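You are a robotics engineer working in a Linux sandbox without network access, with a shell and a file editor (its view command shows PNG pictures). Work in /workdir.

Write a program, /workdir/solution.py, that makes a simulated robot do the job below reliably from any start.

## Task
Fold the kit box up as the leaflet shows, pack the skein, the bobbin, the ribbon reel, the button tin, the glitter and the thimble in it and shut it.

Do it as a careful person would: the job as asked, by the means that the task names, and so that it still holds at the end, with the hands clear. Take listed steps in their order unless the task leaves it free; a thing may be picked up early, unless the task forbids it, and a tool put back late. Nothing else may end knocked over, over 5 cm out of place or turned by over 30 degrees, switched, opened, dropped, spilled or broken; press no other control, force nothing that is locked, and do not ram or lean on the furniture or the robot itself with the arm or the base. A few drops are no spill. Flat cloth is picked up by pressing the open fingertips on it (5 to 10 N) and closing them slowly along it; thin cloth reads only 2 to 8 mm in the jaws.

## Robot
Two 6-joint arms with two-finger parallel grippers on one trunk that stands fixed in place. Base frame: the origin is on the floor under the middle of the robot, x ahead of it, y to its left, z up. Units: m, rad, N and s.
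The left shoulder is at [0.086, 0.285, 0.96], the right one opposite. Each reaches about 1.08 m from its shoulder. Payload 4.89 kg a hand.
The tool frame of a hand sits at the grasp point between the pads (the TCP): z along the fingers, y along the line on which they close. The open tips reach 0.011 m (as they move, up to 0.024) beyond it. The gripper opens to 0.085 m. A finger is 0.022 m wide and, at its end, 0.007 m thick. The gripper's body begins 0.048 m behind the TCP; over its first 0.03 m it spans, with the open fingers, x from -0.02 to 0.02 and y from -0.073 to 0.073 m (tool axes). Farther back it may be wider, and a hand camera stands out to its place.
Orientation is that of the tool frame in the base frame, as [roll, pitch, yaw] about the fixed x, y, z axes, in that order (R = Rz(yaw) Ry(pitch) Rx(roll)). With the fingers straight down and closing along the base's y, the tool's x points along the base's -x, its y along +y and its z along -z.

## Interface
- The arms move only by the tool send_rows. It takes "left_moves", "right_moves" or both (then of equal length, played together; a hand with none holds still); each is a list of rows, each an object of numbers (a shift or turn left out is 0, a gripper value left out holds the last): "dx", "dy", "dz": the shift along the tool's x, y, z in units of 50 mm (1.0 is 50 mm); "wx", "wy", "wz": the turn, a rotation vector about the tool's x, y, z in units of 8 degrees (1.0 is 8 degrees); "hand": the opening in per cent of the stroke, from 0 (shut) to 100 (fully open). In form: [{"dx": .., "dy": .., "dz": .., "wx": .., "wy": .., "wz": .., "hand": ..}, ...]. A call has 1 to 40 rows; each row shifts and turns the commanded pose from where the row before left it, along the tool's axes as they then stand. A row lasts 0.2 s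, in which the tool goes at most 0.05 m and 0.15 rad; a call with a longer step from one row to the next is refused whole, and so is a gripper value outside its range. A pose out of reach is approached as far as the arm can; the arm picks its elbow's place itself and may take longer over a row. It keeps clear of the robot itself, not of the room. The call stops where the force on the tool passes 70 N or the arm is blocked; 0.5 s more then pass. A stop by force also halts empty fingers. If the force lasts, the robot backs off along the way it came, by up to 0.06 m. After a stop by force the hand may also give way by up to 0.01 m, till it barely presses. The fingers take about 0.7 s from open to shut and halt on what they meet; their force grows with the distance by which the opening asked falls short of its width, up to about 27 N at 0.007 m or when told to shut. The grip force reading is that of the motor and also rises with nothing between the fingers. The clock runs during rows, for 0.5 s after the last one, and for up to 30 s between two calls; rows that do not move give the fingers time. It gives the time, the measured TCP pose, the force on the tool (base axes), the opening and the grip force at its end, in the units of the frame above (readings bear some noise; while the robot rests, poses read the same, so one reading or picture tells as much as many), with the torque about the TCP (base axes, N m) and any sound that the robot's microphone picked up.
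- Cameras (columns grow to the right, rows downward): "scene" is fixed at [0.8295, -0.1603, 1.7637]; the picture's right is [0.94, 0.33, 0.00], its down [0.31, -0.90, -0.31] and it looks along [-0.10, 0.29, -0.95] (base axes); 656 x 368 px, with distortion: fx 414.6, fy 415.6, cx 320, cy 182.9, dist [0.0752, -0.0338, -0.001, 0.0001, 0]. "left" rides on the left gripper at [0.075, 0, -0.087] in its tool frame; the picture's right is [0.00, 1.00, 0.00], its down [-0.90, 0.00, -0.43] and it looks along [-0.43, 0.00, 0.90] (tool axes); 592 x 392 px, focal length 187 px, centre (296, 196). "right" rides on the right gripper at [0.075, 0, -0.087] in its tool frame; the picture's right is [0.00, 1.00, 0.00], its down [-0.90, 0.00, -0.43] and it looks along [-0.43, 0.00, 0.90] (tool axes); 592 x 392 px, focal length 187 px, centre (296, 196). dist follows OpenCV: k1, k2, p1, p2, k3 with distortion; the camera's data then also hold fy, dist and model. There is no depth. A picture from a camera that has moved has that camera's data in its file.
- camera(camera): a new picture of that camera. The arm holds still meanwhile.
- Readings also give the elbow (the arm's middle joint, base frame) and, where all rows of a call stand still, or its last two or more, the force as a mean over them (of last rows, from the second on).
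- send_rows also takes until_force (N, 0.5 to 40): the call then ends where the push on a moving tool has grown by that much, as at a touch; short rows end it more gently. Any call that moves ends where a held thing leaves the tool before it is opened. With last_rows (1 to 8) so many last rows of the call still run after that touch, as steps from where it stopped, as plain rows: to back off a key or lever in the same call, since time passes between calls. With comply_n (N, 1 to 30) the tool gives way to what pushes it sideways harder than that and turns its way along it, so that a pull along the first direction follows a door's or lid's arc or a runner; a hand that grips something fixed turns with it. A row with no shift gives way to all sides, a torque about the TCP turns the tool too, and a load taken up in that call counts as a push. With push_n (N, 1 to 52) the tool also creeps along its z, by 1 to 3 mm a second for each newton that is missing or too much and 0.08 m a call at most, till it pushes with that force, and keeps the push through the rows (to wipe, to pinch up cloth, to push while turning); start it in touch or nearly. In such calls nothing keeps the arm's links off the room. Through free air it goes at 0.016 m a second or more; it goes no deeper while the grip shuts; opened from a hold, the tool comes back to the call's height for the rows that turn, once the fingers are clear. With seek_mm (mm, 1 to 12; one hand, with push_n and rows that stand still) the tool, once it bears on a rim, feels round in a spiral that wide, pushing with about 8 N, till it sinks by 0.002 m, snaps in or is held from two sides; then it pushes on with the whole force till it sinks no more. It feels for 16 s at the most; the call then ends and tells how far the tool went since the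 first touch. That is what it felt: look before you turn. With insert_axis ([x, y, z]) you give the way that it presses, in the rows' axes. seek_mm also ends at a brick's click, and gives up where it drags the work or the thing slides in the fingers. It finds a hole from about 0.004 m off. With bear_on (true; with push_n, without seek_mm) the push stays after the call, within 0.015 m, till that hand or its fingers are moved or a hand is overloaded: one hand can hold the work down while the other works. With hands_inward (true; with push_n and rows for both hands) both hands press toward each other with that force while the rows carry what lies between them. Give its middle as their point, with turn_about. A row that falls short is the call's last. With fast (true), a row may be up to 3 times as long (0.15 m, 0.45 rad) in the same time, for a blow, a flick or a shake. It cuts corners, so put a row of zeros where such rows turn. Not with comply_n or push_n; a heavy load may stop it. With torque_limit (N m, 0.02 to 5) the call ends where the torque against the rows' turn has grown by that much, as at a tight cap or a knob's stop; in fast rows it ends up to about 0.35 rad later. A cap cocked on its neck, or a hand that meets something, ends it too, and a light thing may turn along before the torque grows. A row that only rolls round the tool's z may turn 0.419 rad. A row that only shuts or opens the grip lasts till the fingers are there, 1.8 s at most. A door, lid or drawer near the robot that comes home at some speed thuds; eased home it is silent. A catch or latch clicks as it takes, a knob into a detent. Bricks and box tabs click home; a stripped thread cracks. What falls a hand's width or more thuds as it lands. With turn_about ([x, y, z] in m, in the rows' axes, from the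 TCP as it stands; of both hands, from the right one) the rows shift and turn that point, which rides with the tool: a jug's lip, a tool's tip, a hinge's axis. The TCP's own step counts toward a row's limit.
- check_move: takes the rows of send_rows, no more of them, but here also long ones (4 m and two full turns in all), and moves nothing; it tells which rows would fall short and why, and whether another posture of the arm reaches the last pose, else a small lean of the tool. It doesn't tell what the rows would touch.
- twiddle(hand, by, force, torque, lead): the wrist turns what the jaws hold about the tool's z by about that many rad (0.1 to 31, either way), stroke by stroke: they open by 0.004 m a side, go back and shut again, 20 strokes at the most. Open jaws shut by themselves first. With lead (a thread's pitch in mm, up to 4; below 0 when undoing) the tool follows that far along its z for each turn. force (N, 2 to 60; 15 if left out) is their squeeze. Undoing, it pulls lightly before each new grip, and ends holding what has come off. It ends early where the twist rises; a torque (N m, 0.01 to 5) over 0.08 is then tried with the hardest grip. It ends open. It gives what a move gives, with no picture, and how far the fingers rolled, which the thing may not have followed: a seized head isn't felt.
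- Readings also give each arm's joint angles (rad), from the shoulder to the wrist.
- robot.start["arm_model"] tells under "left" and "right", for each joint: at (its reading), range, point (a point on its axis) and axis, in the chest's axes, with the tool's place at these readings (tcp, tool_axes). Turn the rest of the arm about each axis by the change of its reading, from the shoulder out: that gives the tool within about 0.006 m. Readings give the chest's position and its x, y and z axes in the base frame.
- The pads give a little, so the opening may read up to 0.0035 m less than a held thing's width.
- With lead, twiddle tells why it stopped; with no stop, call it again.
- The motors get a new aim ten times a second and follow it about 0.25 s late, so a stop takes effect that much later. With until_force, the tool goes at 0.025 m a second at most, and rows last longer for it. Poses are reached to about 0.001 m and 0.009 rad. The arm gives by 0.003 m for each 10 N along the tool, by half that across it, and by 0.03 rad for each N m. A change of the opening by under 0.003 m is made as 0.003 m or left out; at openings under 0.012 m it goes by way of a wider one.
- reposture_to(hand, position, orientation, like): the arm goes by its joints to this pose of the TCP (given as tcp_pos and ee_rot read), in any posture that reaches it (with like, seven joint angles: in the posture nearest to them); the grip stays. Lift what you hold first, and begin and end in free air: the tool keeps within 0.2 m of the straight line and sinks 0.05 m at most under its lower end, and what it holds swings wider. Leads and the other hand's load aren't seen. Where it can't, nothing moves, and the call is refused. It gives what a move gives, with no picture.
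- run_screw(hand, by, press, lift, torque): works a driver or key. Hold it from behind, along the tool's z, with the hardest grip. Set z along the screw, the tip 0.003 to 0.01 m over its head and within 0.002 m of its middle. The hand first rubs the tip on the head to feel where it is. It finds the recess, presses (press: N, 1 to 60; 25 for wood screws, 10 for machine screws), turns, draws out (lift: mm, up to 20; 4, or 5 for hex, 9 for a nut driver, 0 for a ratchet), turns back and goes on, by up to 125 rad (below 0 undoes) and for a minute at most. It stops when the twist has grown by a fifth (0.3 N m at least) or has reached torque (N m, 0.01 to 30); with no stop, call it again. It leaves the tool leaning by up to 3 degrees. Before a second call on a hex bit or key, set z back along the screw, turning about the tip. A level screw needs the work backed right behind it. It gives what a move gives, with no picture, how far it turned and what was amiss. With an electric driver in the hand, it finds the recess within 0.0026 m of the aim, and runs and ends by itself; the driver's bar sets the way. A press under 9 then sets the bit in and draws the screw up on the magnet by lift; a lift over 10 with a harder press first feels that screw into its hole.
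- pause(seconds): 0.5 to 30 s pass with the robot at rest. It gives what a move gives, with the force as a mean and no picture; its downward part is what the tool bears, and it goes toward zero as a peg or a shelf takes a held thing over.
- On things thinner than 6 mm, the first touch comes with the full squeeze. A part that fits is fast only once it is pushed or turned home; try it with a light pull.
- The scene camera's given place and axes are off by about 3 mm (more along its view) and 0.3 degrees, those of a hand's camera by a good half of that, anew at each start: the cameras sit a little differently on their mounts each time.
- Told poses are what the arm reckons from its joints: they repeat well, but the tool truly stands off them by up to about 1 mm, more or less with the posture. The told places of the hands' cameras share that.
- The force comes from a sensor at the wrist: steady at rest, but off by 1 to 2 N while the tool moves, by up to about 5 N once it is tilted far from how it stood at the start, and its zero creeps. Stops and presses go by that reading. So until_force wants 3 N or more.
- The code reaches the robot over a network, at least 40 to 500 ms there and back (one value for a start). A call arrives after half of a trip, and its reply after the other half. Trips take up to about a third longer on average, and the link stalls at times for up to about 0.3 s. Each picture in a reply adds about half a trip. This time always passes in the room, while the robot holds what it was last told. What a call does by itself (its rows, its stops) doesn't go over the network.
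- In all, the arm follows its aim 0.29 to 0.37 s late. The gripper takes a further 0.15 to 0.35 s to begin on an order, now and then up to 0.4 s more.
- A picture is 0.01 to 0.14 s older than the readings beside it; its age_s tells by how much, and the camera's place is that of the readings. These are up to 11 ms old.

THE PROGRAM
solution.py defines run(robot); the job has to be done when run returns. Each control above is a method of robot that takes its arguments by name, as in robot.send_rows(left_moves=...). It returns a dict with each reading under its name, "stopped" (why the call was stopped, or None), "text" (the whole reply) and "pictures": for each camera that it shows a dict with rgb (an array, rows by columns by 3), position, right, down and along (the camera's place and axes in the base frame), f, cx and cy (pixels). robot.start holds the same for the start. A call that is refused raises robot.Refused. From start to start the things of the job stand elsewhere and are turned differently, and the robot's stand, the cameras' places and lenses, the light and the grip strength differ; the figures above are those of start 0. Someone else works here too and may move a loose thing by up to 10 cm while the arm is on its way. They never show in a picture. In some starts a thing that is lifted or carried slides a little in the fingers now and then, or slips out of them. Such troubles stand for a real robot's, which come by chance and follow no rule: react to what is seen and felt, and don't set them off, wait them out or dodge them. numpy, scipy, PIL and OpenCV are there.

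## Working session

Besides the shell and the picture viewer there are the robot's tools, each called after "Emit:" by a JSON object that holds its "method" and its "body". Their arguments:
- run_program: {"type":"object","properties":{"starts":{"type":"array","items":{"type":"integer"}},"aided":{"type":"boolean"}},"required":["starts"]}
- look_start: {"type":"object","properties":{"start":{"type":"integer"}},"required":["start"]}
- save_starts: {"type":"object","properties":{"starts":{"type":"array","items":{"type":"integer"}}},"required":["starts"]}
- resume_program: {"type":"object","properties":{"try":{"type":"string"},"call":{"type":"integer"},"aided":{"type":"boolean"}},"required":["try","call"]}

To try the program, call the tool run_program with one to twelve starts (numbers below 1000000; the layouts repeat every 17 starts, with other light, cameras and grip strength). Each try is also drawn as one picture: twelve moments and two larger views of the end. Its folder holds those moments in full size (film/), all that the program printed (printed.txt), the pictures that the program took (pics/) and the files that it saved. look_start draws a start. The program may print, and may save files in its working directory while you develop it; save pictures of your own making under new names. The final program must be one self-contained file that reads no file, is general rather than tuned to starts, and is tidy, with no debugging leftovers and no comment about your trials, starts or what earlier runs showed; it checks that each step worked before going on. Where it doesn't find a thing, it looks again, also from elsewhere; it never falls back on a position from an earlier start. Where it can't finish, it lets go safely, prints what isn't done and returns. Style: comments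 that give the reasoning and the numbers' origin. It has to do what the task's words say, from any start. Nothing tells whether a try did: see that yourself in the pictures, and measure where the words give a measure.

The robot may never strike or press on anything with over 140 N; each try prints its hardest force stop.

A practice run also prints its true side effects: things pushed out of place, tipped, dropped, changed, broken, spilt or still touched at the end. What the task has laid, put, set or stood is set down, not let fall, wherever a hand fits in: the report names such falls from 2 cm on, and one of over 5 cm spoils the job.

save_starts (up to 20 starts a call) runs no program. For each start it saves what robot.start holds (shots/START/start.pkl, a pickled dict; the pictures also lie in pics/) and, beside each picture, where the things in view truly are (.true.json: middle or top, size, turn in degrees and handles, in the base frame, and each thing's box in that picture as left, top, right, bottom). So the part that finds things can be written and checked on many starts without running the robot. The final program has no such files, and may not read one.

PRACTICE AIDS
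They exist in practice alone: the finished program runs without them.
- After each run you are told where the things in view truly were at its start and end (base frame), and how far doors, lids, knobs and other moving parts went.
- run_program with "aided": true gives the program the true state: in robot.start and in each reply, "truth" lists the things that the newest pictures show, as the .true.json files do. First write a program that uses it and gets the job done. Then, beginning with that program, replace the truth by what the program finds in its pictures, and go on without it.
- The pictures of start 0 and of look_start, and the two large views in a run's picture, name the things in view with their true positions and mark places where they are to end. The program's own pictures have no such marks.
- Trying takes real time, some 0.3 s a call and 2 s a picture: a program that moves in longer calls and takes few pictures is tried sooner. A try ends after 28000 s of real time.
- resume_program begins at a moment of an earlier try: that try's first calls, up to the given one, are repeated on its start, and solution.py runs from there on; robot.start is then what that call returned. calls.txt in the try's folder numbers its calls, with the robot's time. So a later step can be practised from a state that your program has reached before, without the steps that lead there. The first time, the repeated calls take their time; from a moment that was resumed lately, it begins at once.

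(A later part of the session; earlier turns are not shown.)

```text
truly, at the start (base frame, m): kit box middle [0.651, -0.152, 0.741], turned 53.0 degrees; skein middle [0.952, -0.276, 0.756], turned -167.0 degrees; kit box inside top [0.649, -0.151, 0.743], turned 53.0 degrees; bobbin middle [0.868, -0.49, 0.753], turned 145.0 degrees; ribbon reel middle [0.824, -0.382, 0.749], turned -2.0 degrees; button tin middle [0.912, -0.537, 0.75], turned -153.0 degrees; glitter middle [0.934, -0.405, 0.752], turned -156.0 degrees; thimble middle [0.804, -0.539, 0.751], turned 51.0 degrees; kit box right lid wing middle [0.537, 0.067, 0.741], turned to 0.0 degrees (shut 90.0, open 0.0); kit box right back ear middle [0.632, 0.009, 0.741], turned to 0.0 degrees (shut 90.0, open 0.0); kit box lid middle [0.476, -0.02, 0.741], turned to 0.0 degrees (shut 90.0, open 0.0); kit box back wall middle [0.561, -0.085, 0.741], turned to -0.0 degrees (shut 90.0, open 0.0); kit box lid flap middle [0.394, 0.042, 0.741], turned to 0.0 degrees (shut 90.0, open 0.0); kit box right side middle [0.721, -0.058, 0.741], turned to 0.0 degrees (shut 90.0, open 0.0); kit box left lid wing middle [0.409, -0.103, 0.741], turned to 0.0 degrees (shut 90.0, open 0.0); kit box left back ear middle [0.491, -0.178, 0.741], turned to 0.0 degrees (shut 90.0, open 0.0)
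truly, at the end (base frame, m): kit box inside top [0.624, -0.079, 0.743], turned 61.0 degrees; kit box wall top middle [0.698, -0.12, 0.792], turned to 93.2 degrees (shut 90.0, open 0.0); kit box lid middle [0.619, -0.076, 0.793], turned to 91.8 degrees (shut 90.0, open 0.0); kit box inner wall middle [0.695, -0.118, 0.767], turned to 86.0 degrees (shut 90.0, open 0.0); kit box front wall middle [0.701, -0.122, 0.767], turned to 89.5 degrees (shut 90.0, open 0.0); kit box right side middle [0.67, 0.0, 0.767], turned to 89.9 degrees (shut 90.0, open 0.0); kit box left lid wing middle [0.58, -0.154, 0.773], turned to 89.9 degrees (shut 90.0, open 0.0); kit box left side middle [0.581, -0.16, 0.767], turned to 89.9 degrees (shut 90.0, open 0.0); kit box back wall middle [0.549, -0.037, 0.767], turned to 87.6 degrees (shut 90.0, open 0.0); leaflet middle [0.895, 0.031, 0.873], turned -51.0 degrees
truly, parts that move: kit box right lid wing turns from 90 (shut) to 0 (open) degrees: 0 at the start, 0 to 159.8 on the way, 93.4 at the end; kit box right back ear turns from 90 (shut) to 0 (open) degrees: 0 at the start, -75.5 to 160.7 on the way, 91.2 at the end; kit box lid turns from 90 (shut) to 0 (open) degrees: 0 at the start, -0.6 to 91.8 on the way, 91.8 at the end; kit box back wall turns from 90 (shut) to 0 (open) degrees: -0 at the start, -0.1 to 90.5 on the way, 87.6 at the end; kit box lid flap turns from 90 (shut) to 0 (open) degrees: 0 at the start, 0 to 126.2 on the way, 87.8 at the end; kit box right side turns from 90 (shut) to 0 (open) degrees: 0 at the start, 0 to 160 on the way, 89.9 at the end; kit box left lid wing turns from 90 (shut) to 0 (open) degrees: 0 at the start, 0 to 159.3 on the way, 89.9 at the end; kit box left back ear turns from 90 (shut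) to 0 (open) degrees: 0 at the start, -74.3 to 159.7 on the way, 91.1 at the end
The box is folded, packed and shut.

start 74: the program ran to its end; ended at 930 s after 369 calls; force stops 0; side effects: none; picture: runs/084_start74/film.png
truly, at the start (base frame, m): kit box middle [0.659, 0.279, 0.741], turned 79.0 degrees; skein middle [0.941, 0.251, 0.756], turned 96.0 degrees; kit box inside top [0.657, 0.28, 0.743], turned 79.0 degrees; bobbin middle [1.038, 0.133, 0.753], turned -95.0 degrees; ribbon reel middle [0.964, 0.362, 0.749], turned -119.0 degrees; button tin middle [0.842, 0.073, 0.75], turned 8.0 degrees; glitter middle [0.968, 0.151, 0.752], turned -113.0 degrees; thimble middle [0.864, 0.171, 0.751], turned 88.0 degrees; leaflet middle [0.718, 0.532, 0.873], turned -4.0 degrees; kit box right back ear middle [0.572, 0.416, 0.741], turned to 0.0 degrees (shut 90.0, open 0.0); kit box right side middle [0.681, 0.394, 0.741], turned to 0.0 degrees (shut 90.0, open 0.0); kit box right lid wing middle [0.461, 0.427, 0.741], turned to 0.0 degrees (shut 90.0, open 0.0); kit box back wall middle [0.549, 0.301, 0.741], turned to -0.0 degrees (shut 90.0, open 0.0); kit box right front ear middle [0.792, 0.373, 0.741], turned to -0.0 degrees (shut 90.0, open 0.0); kit box left side middle [0.637, 0.164, 0.741], turned to 0.0 degrees (shut 90.0, open 0.0); kit box left back ear middle [0.527, 0.186, 0.741], turned to 0.0 degrees (shut 90.0, open 0.0)
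truly, at the end (base frame, m): kit box middle [0.62, 0.151, 0.741], turned 88.0 degrees; skein middle [0.62, 0.182, 0.759], turned 89.0 degrees; kit box inside top [0.618, 0.151, 0.743], turned 88.0 degrees; bobbin middle [0.671, 0.187, 0.756], turned -68.0 degrees; ribbon reel middle [0.613, 0.099, 0.752], turned 148.0 degrees; button tin middle [0.717, 0.101, 0.761], turned 88.0 degrees; glitter middle [0.968, 0.151, 0.752], turned -113.0 degrees; thimble middle [0.864, 0.171, 0.751], turned 88.0 degrees; leaflet middle [0.718, 0.532, 0.873], turned -4.0 degrees; kit box right lid wing middle [0.436, 0.243, 0.836], turned to 93.1 degrees (shut 90.0, open 0.0); kit box left lid wing middle [0.43, 0.07, 0.836], turned to 89.8 degrees (shut 90.0, open 0.0); kit box lid flap middle [0.363, 0.16, 0.885], turned to 69.4 degrees (shut 90.0, open 0.0); kit box right side middle [0.623, 0.242, 0.767], turned to 90.0 degrees (shut 90.0, open 0.0); kit box right back ear middle [0.541, 0.217, 0.767], turned to 93.8 degrees (shut 90.0, open 0.0); kit box lid middle [0.425, 0.157, 0.818], turned to -0.4 degrees (shut 90.0, open 0.0); kit box left back ear middle [0.536, 0.091, 0.767], turned to 92.3 degrees (shut 90.0, open 0.0)
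truly, parts that move: kit box right back ear turns from 90 (shut) to 0 (open) degrees: 0 at the start, -74.3 to 161.1 on the way, 93.8 at the end; kit box right side turns from 90 (shut) to 0 (open) degrees: 0 at the start, 0 to 159.7 on the way, 90 at the end; kit box right lid wing turns from 90 (shut) to 0 (open) degrees: 0 at the start, 0 to 159.2 on the way, 93.1 at the end; kit box back wall turns from 90 (shut) to 0 (open) degrees: -0 at the start, -0.2 to 35.5 on the way, 35.3 at the end; kit box right front ear turns from 90 (shut) to 0 (open) degrees: -0 at the start, -74.4 to 160.6 on the way, 89.6 at the end; kit box left side turns from 90 (shut) to 0 (open) degrees: 0 at the start, 0 to 159.4 on the way, 90 at the end; kit box left back ear turns from 90 (shut) to 0 (open) degrees: 0 at the start, -73.3 to 161.2 on the way, 92.3 at the end; kit box front wall turns from 90 (shut) to 0 (open) degrees: -0 at the start, -0.1 to 90.6 on the way, 89.5 at the end
The button tin gave trouble: stopped in row 14 (left hand): the held thing left the tool
Stopped: the button tin was not found.
Not done: pack the button tin, pack the glitter, pack the thimble, count the contents, shut the lid.

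start 75: the program ran to its end; ended at 787 s after 422 calls; force stops 0; side effects: none; picture: runs/084_start75/film.png
truly, at the start (base frame, m): kit box middle [0.685, -0.116, 0.741], turned 59.0 degrees; skein middle [0.975, -0.299, 0.756], turned -117.0 degrees; kit box inside top [0.683, -0.116, 0.743], turned 59.0 degrees; bobbin middle [0.86, -0.394, 0.753], turned 58.0 degrees; ribbon reel middle [0.866, -0.483, 0.749], turned -41.0 degrees; button tin middle [0.908, -0.24, 0.75], turned 10.0 degrees; glitter middle [0.737, -0.417, 0.752], turned -128.0 degrees; thimble middle [0.852, -0.547, 0.751], turned 102.0 degrees; kit box back wall middle [0.588, -0.059, 0.741], turned to -0.0 degrees (shut 90.0, open 0.0); kit box lid middle [0.496, -0.005, 0.741], turned to 0.0 degrees (shut 90.0, open 0.0); kit box right back ear middle [0.648, 0.041, 0.741], turned to 0.0 degrees (shut 90.0, open 0.0); kit box right lid wing middle [0.547, 0.089, 0.741], turned to 0.0 degrees (shut 90.0, open 0.0); kit box left back ear middle [0.529, -0.16, 0.741], turned to 0.0 degrees (shut 90.0, open 0.0); kit box left lid wing middle [0.439, -0.095, 0.741], turned to 0.0 degrees (shut 90.0, open 0.0); kit box lid flap middle [0.408, 0.047, 0.741], turned to 0.0 degrees (shut 90.0, open 0.0); kit box right side middle [0.744, -0.015, 0.741], turned to 0.0 degrees (shut 90.0, open 0.0)
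truly, at the end (base frame, m): kit box inside top [0.624, -0.078, 0.743], turned 79.0 degrees; kit box wall top middle [0.707, -0.095, 0.792], turned to 91.8 degrees (shut 90.0, open 0.0); kit box lid middle [0.618, -0.077, 0.793], turned to 92.3 degrees (shut 90.0, open 0.0); kit box inner wall middle [0.703, -0.094, 0.767], turned to 87.4 degrees (shut 90.0, open 0.0); kit box front wall middle [0.71, -0.095, 0.767], turned to 89.4 degrees (shut 90.0, open 0.0); kit box right lid wing middle [0.639, 0.008, 0.773], turned to 90.0 degrees (shut 90.0, open 0.0); kit box right side middle [0.643, 0.011, 0.767], turned to 89.9 degrees (shut 90.0, open 0.0); kit box left lid wing middle [0.604, -0.162, 0.773], turned to 92.2 degrees (shut 90.0, open 0.0); kit box left side middle [0.607, -0.168, 0.767], turned to 89.9 degrees (shut 90.0, open 0.0); kit box back wall middle [0.539, -0.061, 0.767], turned to 87.6 degrees (shut 90.0, open 0.0); leaflet middle [0.92, 0.066, 0.873], turned -43.0 degrees
truly, parts that move: kit box back wall turns from 90 (shut) to 0 (open) degrees: -0 at the start, -0.1 to 90.5 on the way, 87.6 at the end; kit box lid turns from 90 (shut) to 0 (open) degrees: 0 at the start, -0.5 to 92.3 on the way, 92.3 at the end; kit box right back ear turns from 90 (shut) to 0 (open) degrees: 0 at the start, -74.1 to 159.7 on the way, 90.3 at the end; kit box right lid wing turns from 90 (shut) to 0 (open) degrees: 0 at the start, 0 to 158 on the way, 90 at the end; kit box left back ear turns from 90 (shut) to 0 (open) degrees: 0 at the start, -73.3 to 160 on the way, 90.4 at the end; kit box left lid wing turns from 90 (shut) to 0 (open) degrees: 0 at the start, 0 to 159.2 on the way, 92.2 at the end; kit box lid flap turns from 90 (shut) to 0 (open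) degrees: 0 at the start, 0 to 122.6 on the way, 87.4 at the end; kit box right side turns from 90 (shut) to 0 (open) degrees: 0 at the start, 0 to 159.6 on the way, 89.9 at the end
The button tin gave trouble: stopped in row 16 (right hand): the held thing left the tool
The box is folded, packed and shut.

start 76: the program ran to its end; ended at 881 s after 449 calls; force stops 0; side effects: none; picture: runs/084_start76/film.png
truly, at the start (base frame, m): kit box middle [0.616, 0.268, 0.741], turned 91.0 degrees; kit box inside top [0.614, 0.268, 0.743], turned 91.0 degrees; bobbin middle [0.939, 0.374, 0.753], turned 124.0 degrees; button tin middle [1.009, 0.428, 0.75], turned -68.0 degrees; glitter middle [0.91, 0.278, 0.752], turned -23.0 degrees; thimble middle [0.889, 0.368, 0.751], turned 43.0 degrees; kit box right back ear middle [0.502, 0.382, 0.741], turned to 0.0 degrees (shut 90.0, open 0.0); kit box right lid wing middle [0.391, 0.37, 0.741], turned to 0.0 degrees (shut 90.0, open 0.0); kit box right side middle [0.613, 0.385, 0.741], turned to 0.0 degrees (shut 90.0, open 0.0); kit box left side middle [0.618, 0.151, 0.741], turned to 0.0 degrees (shut 90.0, open 0.0); kit box left back ear middle [0.507, 0.149, 0.741], turned to 0.0 degrees (shut 90.0, open 0.0); kit box back wall middle [0.504, 0.266, 0.741], turned to -0.0 degrees (shut 90.0, open 0.0); kit box lid middle [0.397, 0.263, 0.741], turned to 0.0 degrees (shut 90.0, open 0.0); kit box left front ear middle [0.731, 0.153, 0.741], turned to -0.0 degrees (shut 90.0, open 0.0); leaflet middle [0.755, 0.626, 0.873], turned 9.0 degrees; kit box right front ear middle [0.726, 0.387, 0.741], turned to -0.0 degrees (shut 90.0, open 0.0)
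truly, at the end (base frame, m): kit box inside top [0.556, 0.251, 0.743], turned 121.0 degrees; kit box wall top middle [0.629, 0.295, 0.792], turned to 92.1 degrees (shut 90.0, open 0.0); kit box lid middle [0.551, 0.249, 0.792], turned to 92.6 degrees (shut 90.0, open 0.0); kit box inner wall middle [0.626, 0.293, 0.767], turned to 87.1 degrees (shut 90.0, open 0.0); kit box front wall middle [0.632, 0.297, 0.767], turned to 89.4 degrees (shut 90.0, open 0.0); kit box right lid wing middle [0.509, 0.325, 0.772], turned to 90.8 degrees (shut 90.0, open 0.0); kit box right side middle [0.51, 0.331, 0.767], turned to 89.5 degrees (shut 90.0, open 0.0); kit box left lid wing middle [0.599, 0.175, 0.772], turned to 88.5 degrees (shut 90.0, open 0.0); kit box left side middle [0.604, 0.174, 0.767], turned to 89.9 degrees (shut 90.0, open 0.0); kit box back wall middle [0.482, 0.207, 0.767], turned to 87.7 degrees (shut 90.0, open 0.0); leaflet middle [0.755, 0.626, 0.873], turned 9.0 degrees
truly, parts that move: kit box right back ear turns from 90 (shut) to 0 (open) degrees: 0 at the start, -76.5 to 161.7 on the way, 90.9 at the end; kit box right lid wing turns from 90 (shut) to 0 (open) degrees: 0 at the start, 0 to 159.9 on the way, 90.8 at the end; kit box right side turns from 90 (shut) to 0 (open) degrees: 0 at the start, 0 to 160.3 on the way, 89.5 at the end; kit box left side turns from 90 (shut) to 0 (open) degrees: 0 at the start, 0 to 159.1 on the way, 89.9 at the end; kit box left back ear turns from 90 (shut) to 0 (open) degrees: 0 at the start, -72.4 to 162.1 on the way, 90.9 at the end; kit box back wall turns from 90 (shut) to 0 (open) degrees: -0 at the start, -0.1 to 90.5 on the way, 87.7 at the end; kit box lid turns from 90 (shut) to 0 (open) degrees: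 0 at the start, -0.4 to 92.6 on the way, 92.6 at the end; kit box left front ear turns from 90 (shut) to 0 (open) degrees: -0 at the start, -72.4 to 162.1 on the way, 89.6 at the end
The glitter gave trouble: stopped in row 6 (left hand): the held thing left the tool
The box is folded, packed and shut.

start 77: the program ran to its end; ended at 824 s after 444 calls; force stops 0; side effects: none; picture: runs/084_start77/film.png
truly, at the start (base frame, m): kit box middle [0.608, 0.242, 0.741], turned 91.0 degrees; skein middle [0.902, 0.384, 0.756], turned -80.0 degrees; kit box inside top [0.606, 0.242, 0.743], turned 91.0 degrees; bobbin middle [0.948, 0.273, 0.753], turned -152.0 degrees; ribbon reel middle [0.874, 0.151, 0.749], turned 65.0 degrees; button tin middle [0.948, 0.181, 0.75], turned 18.0 degrees; glitter middle [1.005, 0.353, 0.752], turned 11.0 degrees; thimble middle [1.046, 0.108, 0.751], turned -93.0 degrees; kit box right back ear middle [0.495, 0.358, 0.741], turned to 0.0 degrees (shut 90.0, open 0.0); kit box right side middle [0.606, 0.36, 0.741], turned to 0.0 degrees (shut 90.0, open 0.0); kit box right lid wing middle [0.384, 0.346, 0.741], turned to 0.0 degrees (shut 90.0, open 0.0); kit box back wall middle [0.496, 0.241, 0.741], turned to -0.0 degrees (shut 90.0, open 0.0); kit box lid middle [0.389, 0.24, 0.741], turned to 0.0 degrees (shut 90.0, open 0.0); kit box left side middle [0.609, 0.125, 0.741], turned to 0.0 degrees (shut 90.0, open 0.0); kit box left back ear middle [0.497, 0.124, 0.741], turned to 0.0 degrees (shut 90.0, open 0.0); leaflet middle [0.737, 0.572, 0.873], turned 8.0 degrees
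truly, at the end (base frame, m): kit box inside top [0.555, 0.203, 0.743], turned 131.0 degrees; kit box wall top middle [0.619, 0.259, 0.792], turned to 92.4 degrees (shut 90.0, open 0.0); kit box lid middle [0.551, 0.199, 0.792], turned to 92.6 degrees (shut 90.0, open 0.0); kit box inner wall middle [0.616, 0.256, 0.767], turned to 86.8 degrees (shut 90.0, open 0.0); kit box front wall middle [0.622, 0.261, 0.767], turned to 89.5 degrees (shut 90.0, open 0.0); kit box right lid wing middle [0.496, 0.267, 0.772], turned to 89.6 degrees (shut 90.0, open 0.0); kit box right side middle [0.496, 0.273, 0.767], turned to 89.5 degrees (shut 90.0, open 0.0); kit box left lid wing middle [0.611, 0.136, 0.772], turned to 90.2 degrees (shut 90.0, open 0.0); kit box left side middle [0.617, 0.135, 0.767], turned to 90.0 degrees (shut 90.0, open 0.0); kit box back wall middle [0.491, 0.146, 0.767], turned to 87.7 degrees (shut 90.0, open 0.0); leaflet middle [0.737, 0.572, 0.873], turned 8.0 degrees
truly, parts that move: kit box right back ear turns from 90 (shut) to 0 (open) degrees: 0 at the start, -72.1 to 161.1 on the way, 90.6 at the end; kit box right side turns from 90 (shut) to 0 (open) degrees: 0 at the start, 0 to 159 on the way, 89.5 at the end; kit box right lid wing turns from 90 (shut) to 0 (open) degrees: 0 at the start, 0 to 154.7 on the way, 89.6 at the end; kit box back wall turns from 90 (shut) to 0 (open) degrees: -0 at the start, -0.1 to 90.5 on the way, 87.7 at the end; kit box lid turns from 90 (shut) to 0 (open) degrees: 0 at the start, -0.6 to 92.6 on the way, 92.6 at the end; kit box left side turns from 90 (shut) to 0 (open) degrees: 0 at the start, 0 to 159.6 on the way, 90 at the end; kit box left back ear turns from 90 (shut) to 0 (open) degrees: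 0 at the start, -74 to 160.3 on the way, 90.8 at the end; kit box front wall turns from 90 (shut) to 0 (open) degrees: -0 at the start, -0.1 to 90.5 on the way, 89.5 at the end
The bobbin gave trouble: stopped in row 12 (left hand): the held thing left the tool
The ribbon reel gave trouble: a finger met something on the way down
The box is folded, packed and shut.

start 78: the program ran to its end; ended at 874 s after 409 calls; force stops 0; side effects: none; picture: runs/084_start78/film.png
truly, at the start (base frame, m): kit box middle [0.677, -0.132, 0.741], turned 79.0 degrees; skein middle [0.633, -0.366, 0.756], turned -123.0 degrees; kit box inside top [0.676, -0.132, 0.743], turned 79.0 degrees; bobbin middle [0.836, -0.344, 0.753], turned 66.0 degrees; ribbon reel middle [0.896, -0.304, 0.749], turned -27.0 degrees; button tin middle [0.89, -0.545, 0.75], turned -62.0 degrees; glitter middle [0.951, -0.265, 0.752], turned 12.0 degrees; thimble middle [1.037, -0.368, 0.751], turned 68.0 degrees; kit box right back ear middle [0.591, 0.005, 0.741], turned to 0.0 degrees (shut 90.0, open 0.0); kit box right lid wing middle [0.48, 0.016, 0.741], turned to 0.0 degrees (shut 90.0, open 0.0); kit box back wall middle [0.567, -0.11, 0.741], turned to -0.0 degrees (shut 90.0, open 0.0); kit box lid middle [0.462, -0.089, 0.741], turned to 0.0 degrees (shut 90.0, open 0.0); kit box right side middle [0.7, -0.017, 0.741], turned to 0.0 degrees (shut 90.0, open 0.0); kit box lid flap middle [0.362, -0.069, 0.741], turned to -0.0 degrees (shut 90.0, open 0.0); kit box left back ear middle [0.545, -0.225, 0.741], turned to 0.0 degrees (shut 90.0, open 0.0); kit box left lid wing middle [0.438, -0.193, 0.741], turned to 0.0 degrees (shut 90.0, open 0.0)
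truly, at the end (base frame, m): kit box inside top [0.645, -0.001, 0.743], turned 59.0 degrees; kit box wall top middle [0.718, -0.044, 0.793], turned to 90.3 degrees (shut 90.0, open 0.0); kit box lid middle [0.64, 0.002, 0.791], turned to 93.1 degrees (shut 90.0, open 0.0); kit box inner wall middle [0.715, -0.042, 0.767], turned to 88.9 degrees (shut 90.0, open 0.0); kit box front wall middle [0.721, -0.046, 0.767], turned to 89.4 degrees (shut 90.0, open 0.0); kit box right lid wing middle [0.687, 0.075, 0.771], turned to 90.1 degrees (shut 90.0, open 0.0); kit box right side middle [0.693, 0.077, 0.767], turned to 89.4 degrees (shut 90.0, open 0.0); kit box left lid wing middle [0.599, -0.075, 0.771], turned to 90.1 degrees (shut 90.0, open 0.0); kit box left side middle [0.6, -0.081, 0.767], turned to 89.9 degrees (shut 90.0, open 0.0); kit box back wall middle [0.571, 0.043, 0.767], turned to 87.8 degrees (shut 90.0, open 0.0); leaflet middle [1.032, -0.046, 0.873], turned -39.0 degrees
truly, parts that move: kit box right back ear turns from 90 (shut) to 0 (open) degrees: 0 at the start, -71.7 to 159.1 on the way, 90.9 at the end; kit box right lid wing turns from 90 (shut) to 0 (open) degrees: 0 at the start, 0 to 154.9 on the way, 90.1 at the end; kit box back wall turns from 90 (shut) to 0 (open) degrees: -0 at the start, -0.2 to 90.5 on the way, 87.8 at the end; kit box lid turns from 90 (shut) to 0 (open) degrees: 0 at the start, -0.5 to 93.1 on the way, 93.1 at the end; kit box right side turns from 90 (shut) to 0 (open) degrees: 0 at the start, 0 to 158.9 on the way, 89.4 at the end; kit box lid flap turns from 90 (shut) to 0 (open) degrees: -0 at the start, -0 to 118.9 on the way, 86.7 at the end; kit box left back ear turns from 90 (shut) to 0 (open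) degrees: 0 at the start, -73.7 to 161.3 on the way, 91.3 at the end; kit box left lid wing turns from 90 (shut) to 0 (open) degrees: 0 at the start, 0 to 156.2 on the way, 90.1 at the end
The box is folded, packed and shut.

start 79: the program ran to its end; ended at 828 s after 436 calls; force stops 0; side effects: none; picture: runs/084_start79/film.png
truly, at the start (base frame, m): kit box middle [0.549, 0.365, 0.741], turned 101.0 degrees; skein middle [0.895, 0.345, 0.756], turned 115.0 degrees; kit box inside top [0.548, 0.364, 0.743], turned 101.0 degrees; bobbin middle [0.79, 0.295, 0.753], turned -52.0 degrees; ribbon reel middle [0.892, 0.237, 0.749], turned -12.0 degrees; button tin middle [0.799, 0.21, 0.75], turned -106.0 degrees; glitter middle [0.895, 0.527, 0.752], turned 159.0 degrees; thimble middle [0.915, 0.421, 0.751], turned -44.0 degrees; kit box right back ear middle [0.417, 0.457, 0.741], turned to 0.0 degrees (shut 90.0, open 0.0); kit box right side middle [0.526, 0.48, 0.741], turned to 0.0 degrees (shut 90.0, open 0.0); leaflet middle [0.618, 0.68, 0.873], turned 0.0 degrees; kit box right lid wing middle [0.31, 0.426, 0.741], turned to 0.0 degrees (shut 90.0, open 0.0); kit box back wall middle [0.439, 0.343, 0.741], turned to -0.0 degrees (shut 90.0, open 0.0); kit box right front ear middle [0.637, 0.502, 0.741], turned to -0.0 degrees (shut 90.0, open 0.0); kit box lid middle [0.334, 0.322, 0.741], turned to 0.0 degrees (shut 90.0, open 0.0); kit box left back ear middle [0.463, 0.228, 0.741], turned to 0.0 degrees (shut 90.0, open 0.0)
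truly, at the end (base frame, m): kit box inside top [0.558, 0.354, 0.743], turned 132.0 degrees; kit box wall top middle [0.621, 0.41, 0.792], turned to 91.7 degrees (shut 90.0, open 0.0); kit box lid middle [0.554, 0.35, 0.792], turned to 92.9 degrees (shut 90.0, open 0.0); kit box inner wall middle [0.619, 0.408, 0.767], turned to 87.5 degrees (shut 90.0, open 0.0); kit box front wall middle [0.624, 0.413, 0.767], turned to 89.4 degrees (shut 90.0, open 0.0); kit box right lid wing middle [0.498, 0.417, 0.772], turned to 90.5 degrees (shut 90.0, open 0.0); kit box right side middle [0.498, 0.424, 0.767], turned to 89.5 degrees (shut 90.0, open 0.0); kit box left lid wing middle [0.614, 0.287, 0.772], turned to 88.5 degrees (shut 90.0, open 0.0); kit box left side middle [0.62, 0.286, 0.767], turned to 89.9 degrees (shut 90.0, open 0.0); kit box back wall middle [0.493, 0.297, 0.767], turned to 87.7 degrees (shut 90.0, open 0.0); leaflet middle [0.618, 0.68, 0.873], turned 0.0 degrees
truly, parts that move: kit box right back ear turns from 90 (shut) to 0 (open) degrees: 0 at the start, -75.1 to 159.8 on the way, 90.6 at the end; kit box right side turns from 90 (shut) to 0 (open) degrees: 0 at the start, 0 to 159.9 on the way, 89.5 at the end; kit box right lid wing turns from 90 (shut) to 0 (open) degrees: 0 at the start, 0 to 158.6 on the way, 90.5 at the end; kit box back wall turns from 90 (shut) to 0 (open) degrees: -0 at the start, -0.2 to 90.5 on the way, 87.7 at the end; kit box right front ear turns from 90 (shut) to 0 (open) degrees: -0 at the start, -75.1 to 160.5 on the way, 89.6 at the end; kit box lid turns from 90 (shut) to 0 (open) degrees: 0 at the start, -0.3 to 92.9 on the way, 92.9 at the end; kit box left back ear turns from 90 (shut) to 0 (open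) degrees: 0 at the start, -69.4 to 160.1 on the way, 90.6 at the end; kit box left side turns from 90 (shut) to 0 (open) degrees: 0 at the start, 0 to 158.1 on the way, 89.9 at the end
The box is folded, packed and shut.

start 80: the program ran to its end; ended at 778 s after 411 calls; force stops 0; side effects: none; picture: runs/084_start80/film.png
truly, at the start (base frame, m): kit box middle [0.639, 0.273, 0.741], turned 97.0 degrees; skein middle [0.944, 0.317, 0.756], turned 153.0 degrees; kit box inside top [0.637, 0.273, 0.743], turned 97.0 degrees; bobbin middle [1.065, 0.251, 0.753], turned -111.0 degrees; ribbon reel middle [1.036, 0.171, 0.749], turned 72.0 degrees; button tin middle [0.778, 0.1, 0.75], turned -179.0 degrees; glitter middle [0.946, 0.144, 0.752], turned -22.0 degrees; thimble middle [0.848, 0.173, 0.751], turned -30.0 degrees; leaflet middle [0.747, 0.59, 0.873], turned 11.0 degrees; kit box right side middle [0.625, 0.389, 0.741], turned to 0.0 degrees (shut 90.0, open 0.0); kit box right front ear middle [0.737, 0.402, 0.741], turned to -0.0 degrees (shut 90.0, open 0.0); kit box right back ear middle [0.514, 0.376, 0.741], turned to 0.0 degrees (shut 90.0, open 0.0); kit box left back ear middle [0.542, 0.143, 0.741], turned to 0.0 degrees (shut 90.0, open 0.0); kit box left side middle [0.653, 0.156, 0.741], turned to 0.0 degrees (shut 90.0, open 0.0); kit box front wall middle [0.75, 0.286, 0.741], turned to -0.0 degrees (shut 90.0, open 0.0); kit box wall top middle [0.779, 0.289, 0.741], turned to -0.0 degrees (shut 90.0, open 0.0)
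truly, at the end (base frame, m): kit box inside top [0.556, 0.202, 0.743], turned 131.0 degrees; kit box lid middle [0.552, 0.199, 0.793], turned to 92.3 degrees (shut 90.0, open 0.0); kit box wall top middle [0.62, 0.258, 0.792], turned to 92.8 degrees (shut 90.0, open 0.0); kit box inner wall middle [0.617, 0.256, 0.767], turned to 86.4 degrees (shut 90.0, open 0.0); kit box front wall middle [0.623, 0.26, 0.767], turned to 89.5 degrees (shut 90.0, open 0.0); kit box right lid wing middle [0.497, 0.266, 0.773], turned to 91.5 degrees (shut 90.0, open 0.0); kit box right side middle [0.497, 0.272, 0.767], turned to 89.6 degrees (shut 90.0, open 0.0); kit box left lid wing middle [0.612, 0.135, 0.773], turned to 89.7 degrees (shut 90.0, open 0.0); kit box left side middle [0.618, 0.134, 0.767], turned to 90.0 degrees (shut 90.0, open 0.0); kit box back wall middle [0.491, 0.145, 0.767], turned to 87.6 degrees (shut 90.0, open 0.0); leaflet middle [0.747, 0.59, 0.873], turned 11.0 degrees
truly, parts that move: kit box right side turns from 90 (shut) to 0 (open) degrees: 0 at the start, 0 to 159.5 on the way, 89.6 at the end; kit box right front ear turns from 90 (shut) to 0 (open) degrees: -0 at the start, -73.7 to 160.6 on the way, 89.6 at the end; kit box right back ear turns from 90 (shut) to 0 (open) degrees: 0 at the start, -73.7 to 160.3 on the way, 90.2 at the end; kit box left back ear turns from 90 (shut) to 0 (open) degrees: 0 at the start, -70.5 to 159.7 on the way, 90.2 at the end; kit box left side turns from 90 (shut) to 0 (open) degrees: 0 at the start, 0 to 158.5 on the way, 90 at the end; kit box front wall turns from 90 (shut) to 0 (open) degrees: -0 at the start, -0.1 to 90.6 on the way, 89.5 at the end; kit box wall top turns from 90 (shut) to 0 (open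) degrees: -0 at the start, -0 to 96.7 on the way, 92.8 at the end; kit box back wall turns from 90 (shut) to 0 (open) degrees: -0 at the start, -0.2 to 90.5 on the way, 87.6 at the end
The box is folded, packed and shut.

start 81: the program ran to its end; ended at 781 s after 411 calls; force stops 0; side effects: none; picture: runs/084_start81/film.png
truly, at the start (base frame, m): kit box middle [0.631, -0.159, 0.741], turned 12.0 degrees; skein middle [1.062, -0.369, 0.756], turned 163.0 degrees; kit box inside top [0.631, -0.157, 0.743], turned 12.0 degrees; bobbin middle [0.964, -0.472, 0.753], turned 48.0 degrees; ribbon reel middle [0.89, -0.294, 0.749], turned -4.0 degrees; button tin middle [0.827, -0.423, 0.75], turned -144.0 degrees; glitter middle [0.931, -0.394, 0.752], turned 66.0 degrees; thimble middle [0.855, -0.537, 0.751], turned 63.0 degrees; kit box back wall middle [0.608, -0.049, 0.741], turned to -0.0 degrees (shut 90.0, open 0.0); kit box lid middle [0.586, 0.056, 0.741], turned to 0.0 degrees (shut 90.0, open 0.0); kit box left lid wing middle [0.48, 0.037, 0.741], turned to 0.0 degrees (shut 90.0, open 0.0); kit box left back ear middle [0.494, -0.074, 0.741], turned to 0.0 degrees (shut 90.0, open 0.0); kit box right lid wing middle [0.689, 0.081, 0.741], turned to 0.0 degrees (shut 90.0, open 0.0); kit box lid flap middle [0.564, 0.156, 0.741], turned to 0.0 degrees (shut 90.0, open 0.0); kit box right back ear middle [0.722, -0.025, 0.741], turned to 0.0 degrees (shut 90.0, open 0.0); kit box left side middle [0.517, -0.183, 0.741], turned to 0.0 degrees (shut 90.0, open 0.0)
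truly, at the end (base frame, m): kit box inside top [0.643, -0.002, 0.743], turned 59.0 degrees; kit box wall top middle [0.716, -0.046, 0.792], turned to 92.3 degrees (shut 90.0, open 0.0); kit box lid middle [0.638, 0.0, 0.791], turned to 93.5 degrees (shut 90.0, open 0.0); kit box inner wall middle [0.713, -0.044, 0.767], turned to 86.9 degrees (shut 90.0, open 0.0); kit box front wall middle [0.719, -0.048, 0.767], turned to 89.5 degrees (shut 90.0, open 0.0); kit box right lid wing middle [0.685, 0.074, 0.771], turned to 89.9 degrees (shut 90.0, open 0.0); kit box right side middle [0.691, 0.076, 0.767], turned to 89.5 degrees (shut 90.0, open 0.0); kit box left lid wing middle [0.597, -0.075, 0.771], turned to 92.8 degrees (shut 90.0, open 0.0); kit box left side middle [0.597, -0.082, 0.767], turned to 89.9 degrees (shut 90.0, open 0.0); kit box back wall middle [0.569, 0.041, 0.767], turned to 87.8 degrees (shut 90.0, open 0.0); leaflet middle [0.988, -0.034, 0.873], turned -49.0 degrees
truly, parts that move: kit box back wall turns from 90 (shut) to 0 (open) degrees: -0 at the start, -0.1 to 90.5 on the way, 87.8 at the end; kit box lid turns from 90 (shut) to 0 (open) degrees: 0 at the start, -0.5 to 93.5 on the way, 93.5 at the end; kit box left lid wing turns from 90 (shut) to 0 (open) degrees: 0 at the start, 0 to 159.9 on the way, 92.8 at the end; kit box left back ear turns from 90 (shut) to 0 (open) degrees: 0 at the start, -71.7 to 162.2 on the way, 91.5 at the end; kit box right lid wing turns from 90 (shut) to 0 (open) degrees: 0 at the start, 0 to 155.9 on the way, 89.9 at the end; kit box lid flap turns from 90 (shut) to 0 (open) degrees: 0 at the start, 0 to 121.5 on the way, 86.3 at the end; kit box right back ear turns from 90 (shut) to 0 (open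) degrees: 0 at the start, -72.7 to 162.4 on the way, 91.3 at the end; kit box left side turns from 90 (shut) to 0 (open) degrees: 0 at the start, 0 to 158.9 on the way, 89.9 at the end
The box is folded, packed and shut.
```

```bash
cd /workdir && grep "=====\|PRINT\|TRUE\|found\|near" runs/084_start74/log.txt | tail -40; ls runs/084_start74/pics | tail -20; tail -20 runs/084_start74/calls.txt
```

```text
      near button tin 90 0.00/1.0 3
      near button tin 90 0.00/1.0 3
      near button tin 180 0.00/1.0 3
      near button tin 0 0.00/0.6 3
      near button tin 0 0.00/1.0 3
      near button tin 0 0.03/1.3 3
      near button tin 90 0.33/1.0 3
      near button tin 90 0.00/1.0 3
      near button tin 90 0.00/1.0 3
      near button tin 180 0.25/1.0 3
      near button tin 180 0.00/1.0 3
      near button tin 180 0.11/1.4 3
      near button tin 90 0.39/1.0 2
      near button tin 90 0.27/1.0 2
      near button tin 180 0.32/1.0 2
      near button tin 0 0.00/1.0 3
      near button tin 90 0.00/1.0 3
      near button tin 180 0.00/1.0 3
      near button tin 0 0.00/1.0 3
      near button tin 0 0.00/0.8 3
      near button tin 90 0.00/1.0 3
      near button tin 90 0.00/1.0 3
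      near button tin 90 0.00/2.0 3
      near button tin 180 0.00/1.4 3
      near button tin 180 0.00/1.7 3
      near button tin 180 0.00/2.0 3
      near button tin 90 0.01/1.0 3
      near button tin 90 0.16/1.0 3
      near button tin 90 0.00/0.7 3
      near button tin 180 0.37/1.0 3
      near button tin 180 0.00/0.6 3
      near button tin 180 0.00/1.7 3
      near button tin 180 0.28/1.0 2
      near button tin 0 0.00/0.7 2
      near button tin 90 0.24/1.0 2
      near button tin 180 0.23/1.0 2
    raise Trouble(f'the {name} was not found')
<run_path>.Trouble: the button tin was not found
PRINT Stopped: the button tin was not found.
PRINT Not done: pack the button tin, pack the glitter, pack the thimble, count the contents, shut the lid.
393_right.json
393_right.png
396_left.json
396_left.png
398_left.json
398_left.png
400_left.json
400_left.png
403_left.json
403_left.png
405_left.json
405_left.png
408_right.json
408_right.png
411_left.json
411_left.png
413_left.json
413_left.png
416_left.json
416_left.png
350 855.8 s camera
351 863.2 s send_rows
352 863.6 s camera
353 869.1 s send_rows
354 869.7 s camera
355 876.7 s send_rows
356 877.2 s camera
357 882.6 s send_rows
358 883.0 s camera
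359 888.2 s send_rows
360 894.5 s send_rows
361 895.0 s camera
362 903.5 s send_rows
363 907.8 s send_rows
364 908.3 s camera
365 919.0 s send_rows
366 919.4 s camera
367 926.3 s send_rows
368 926.8 s camera
369 930.3 s send_rows
```

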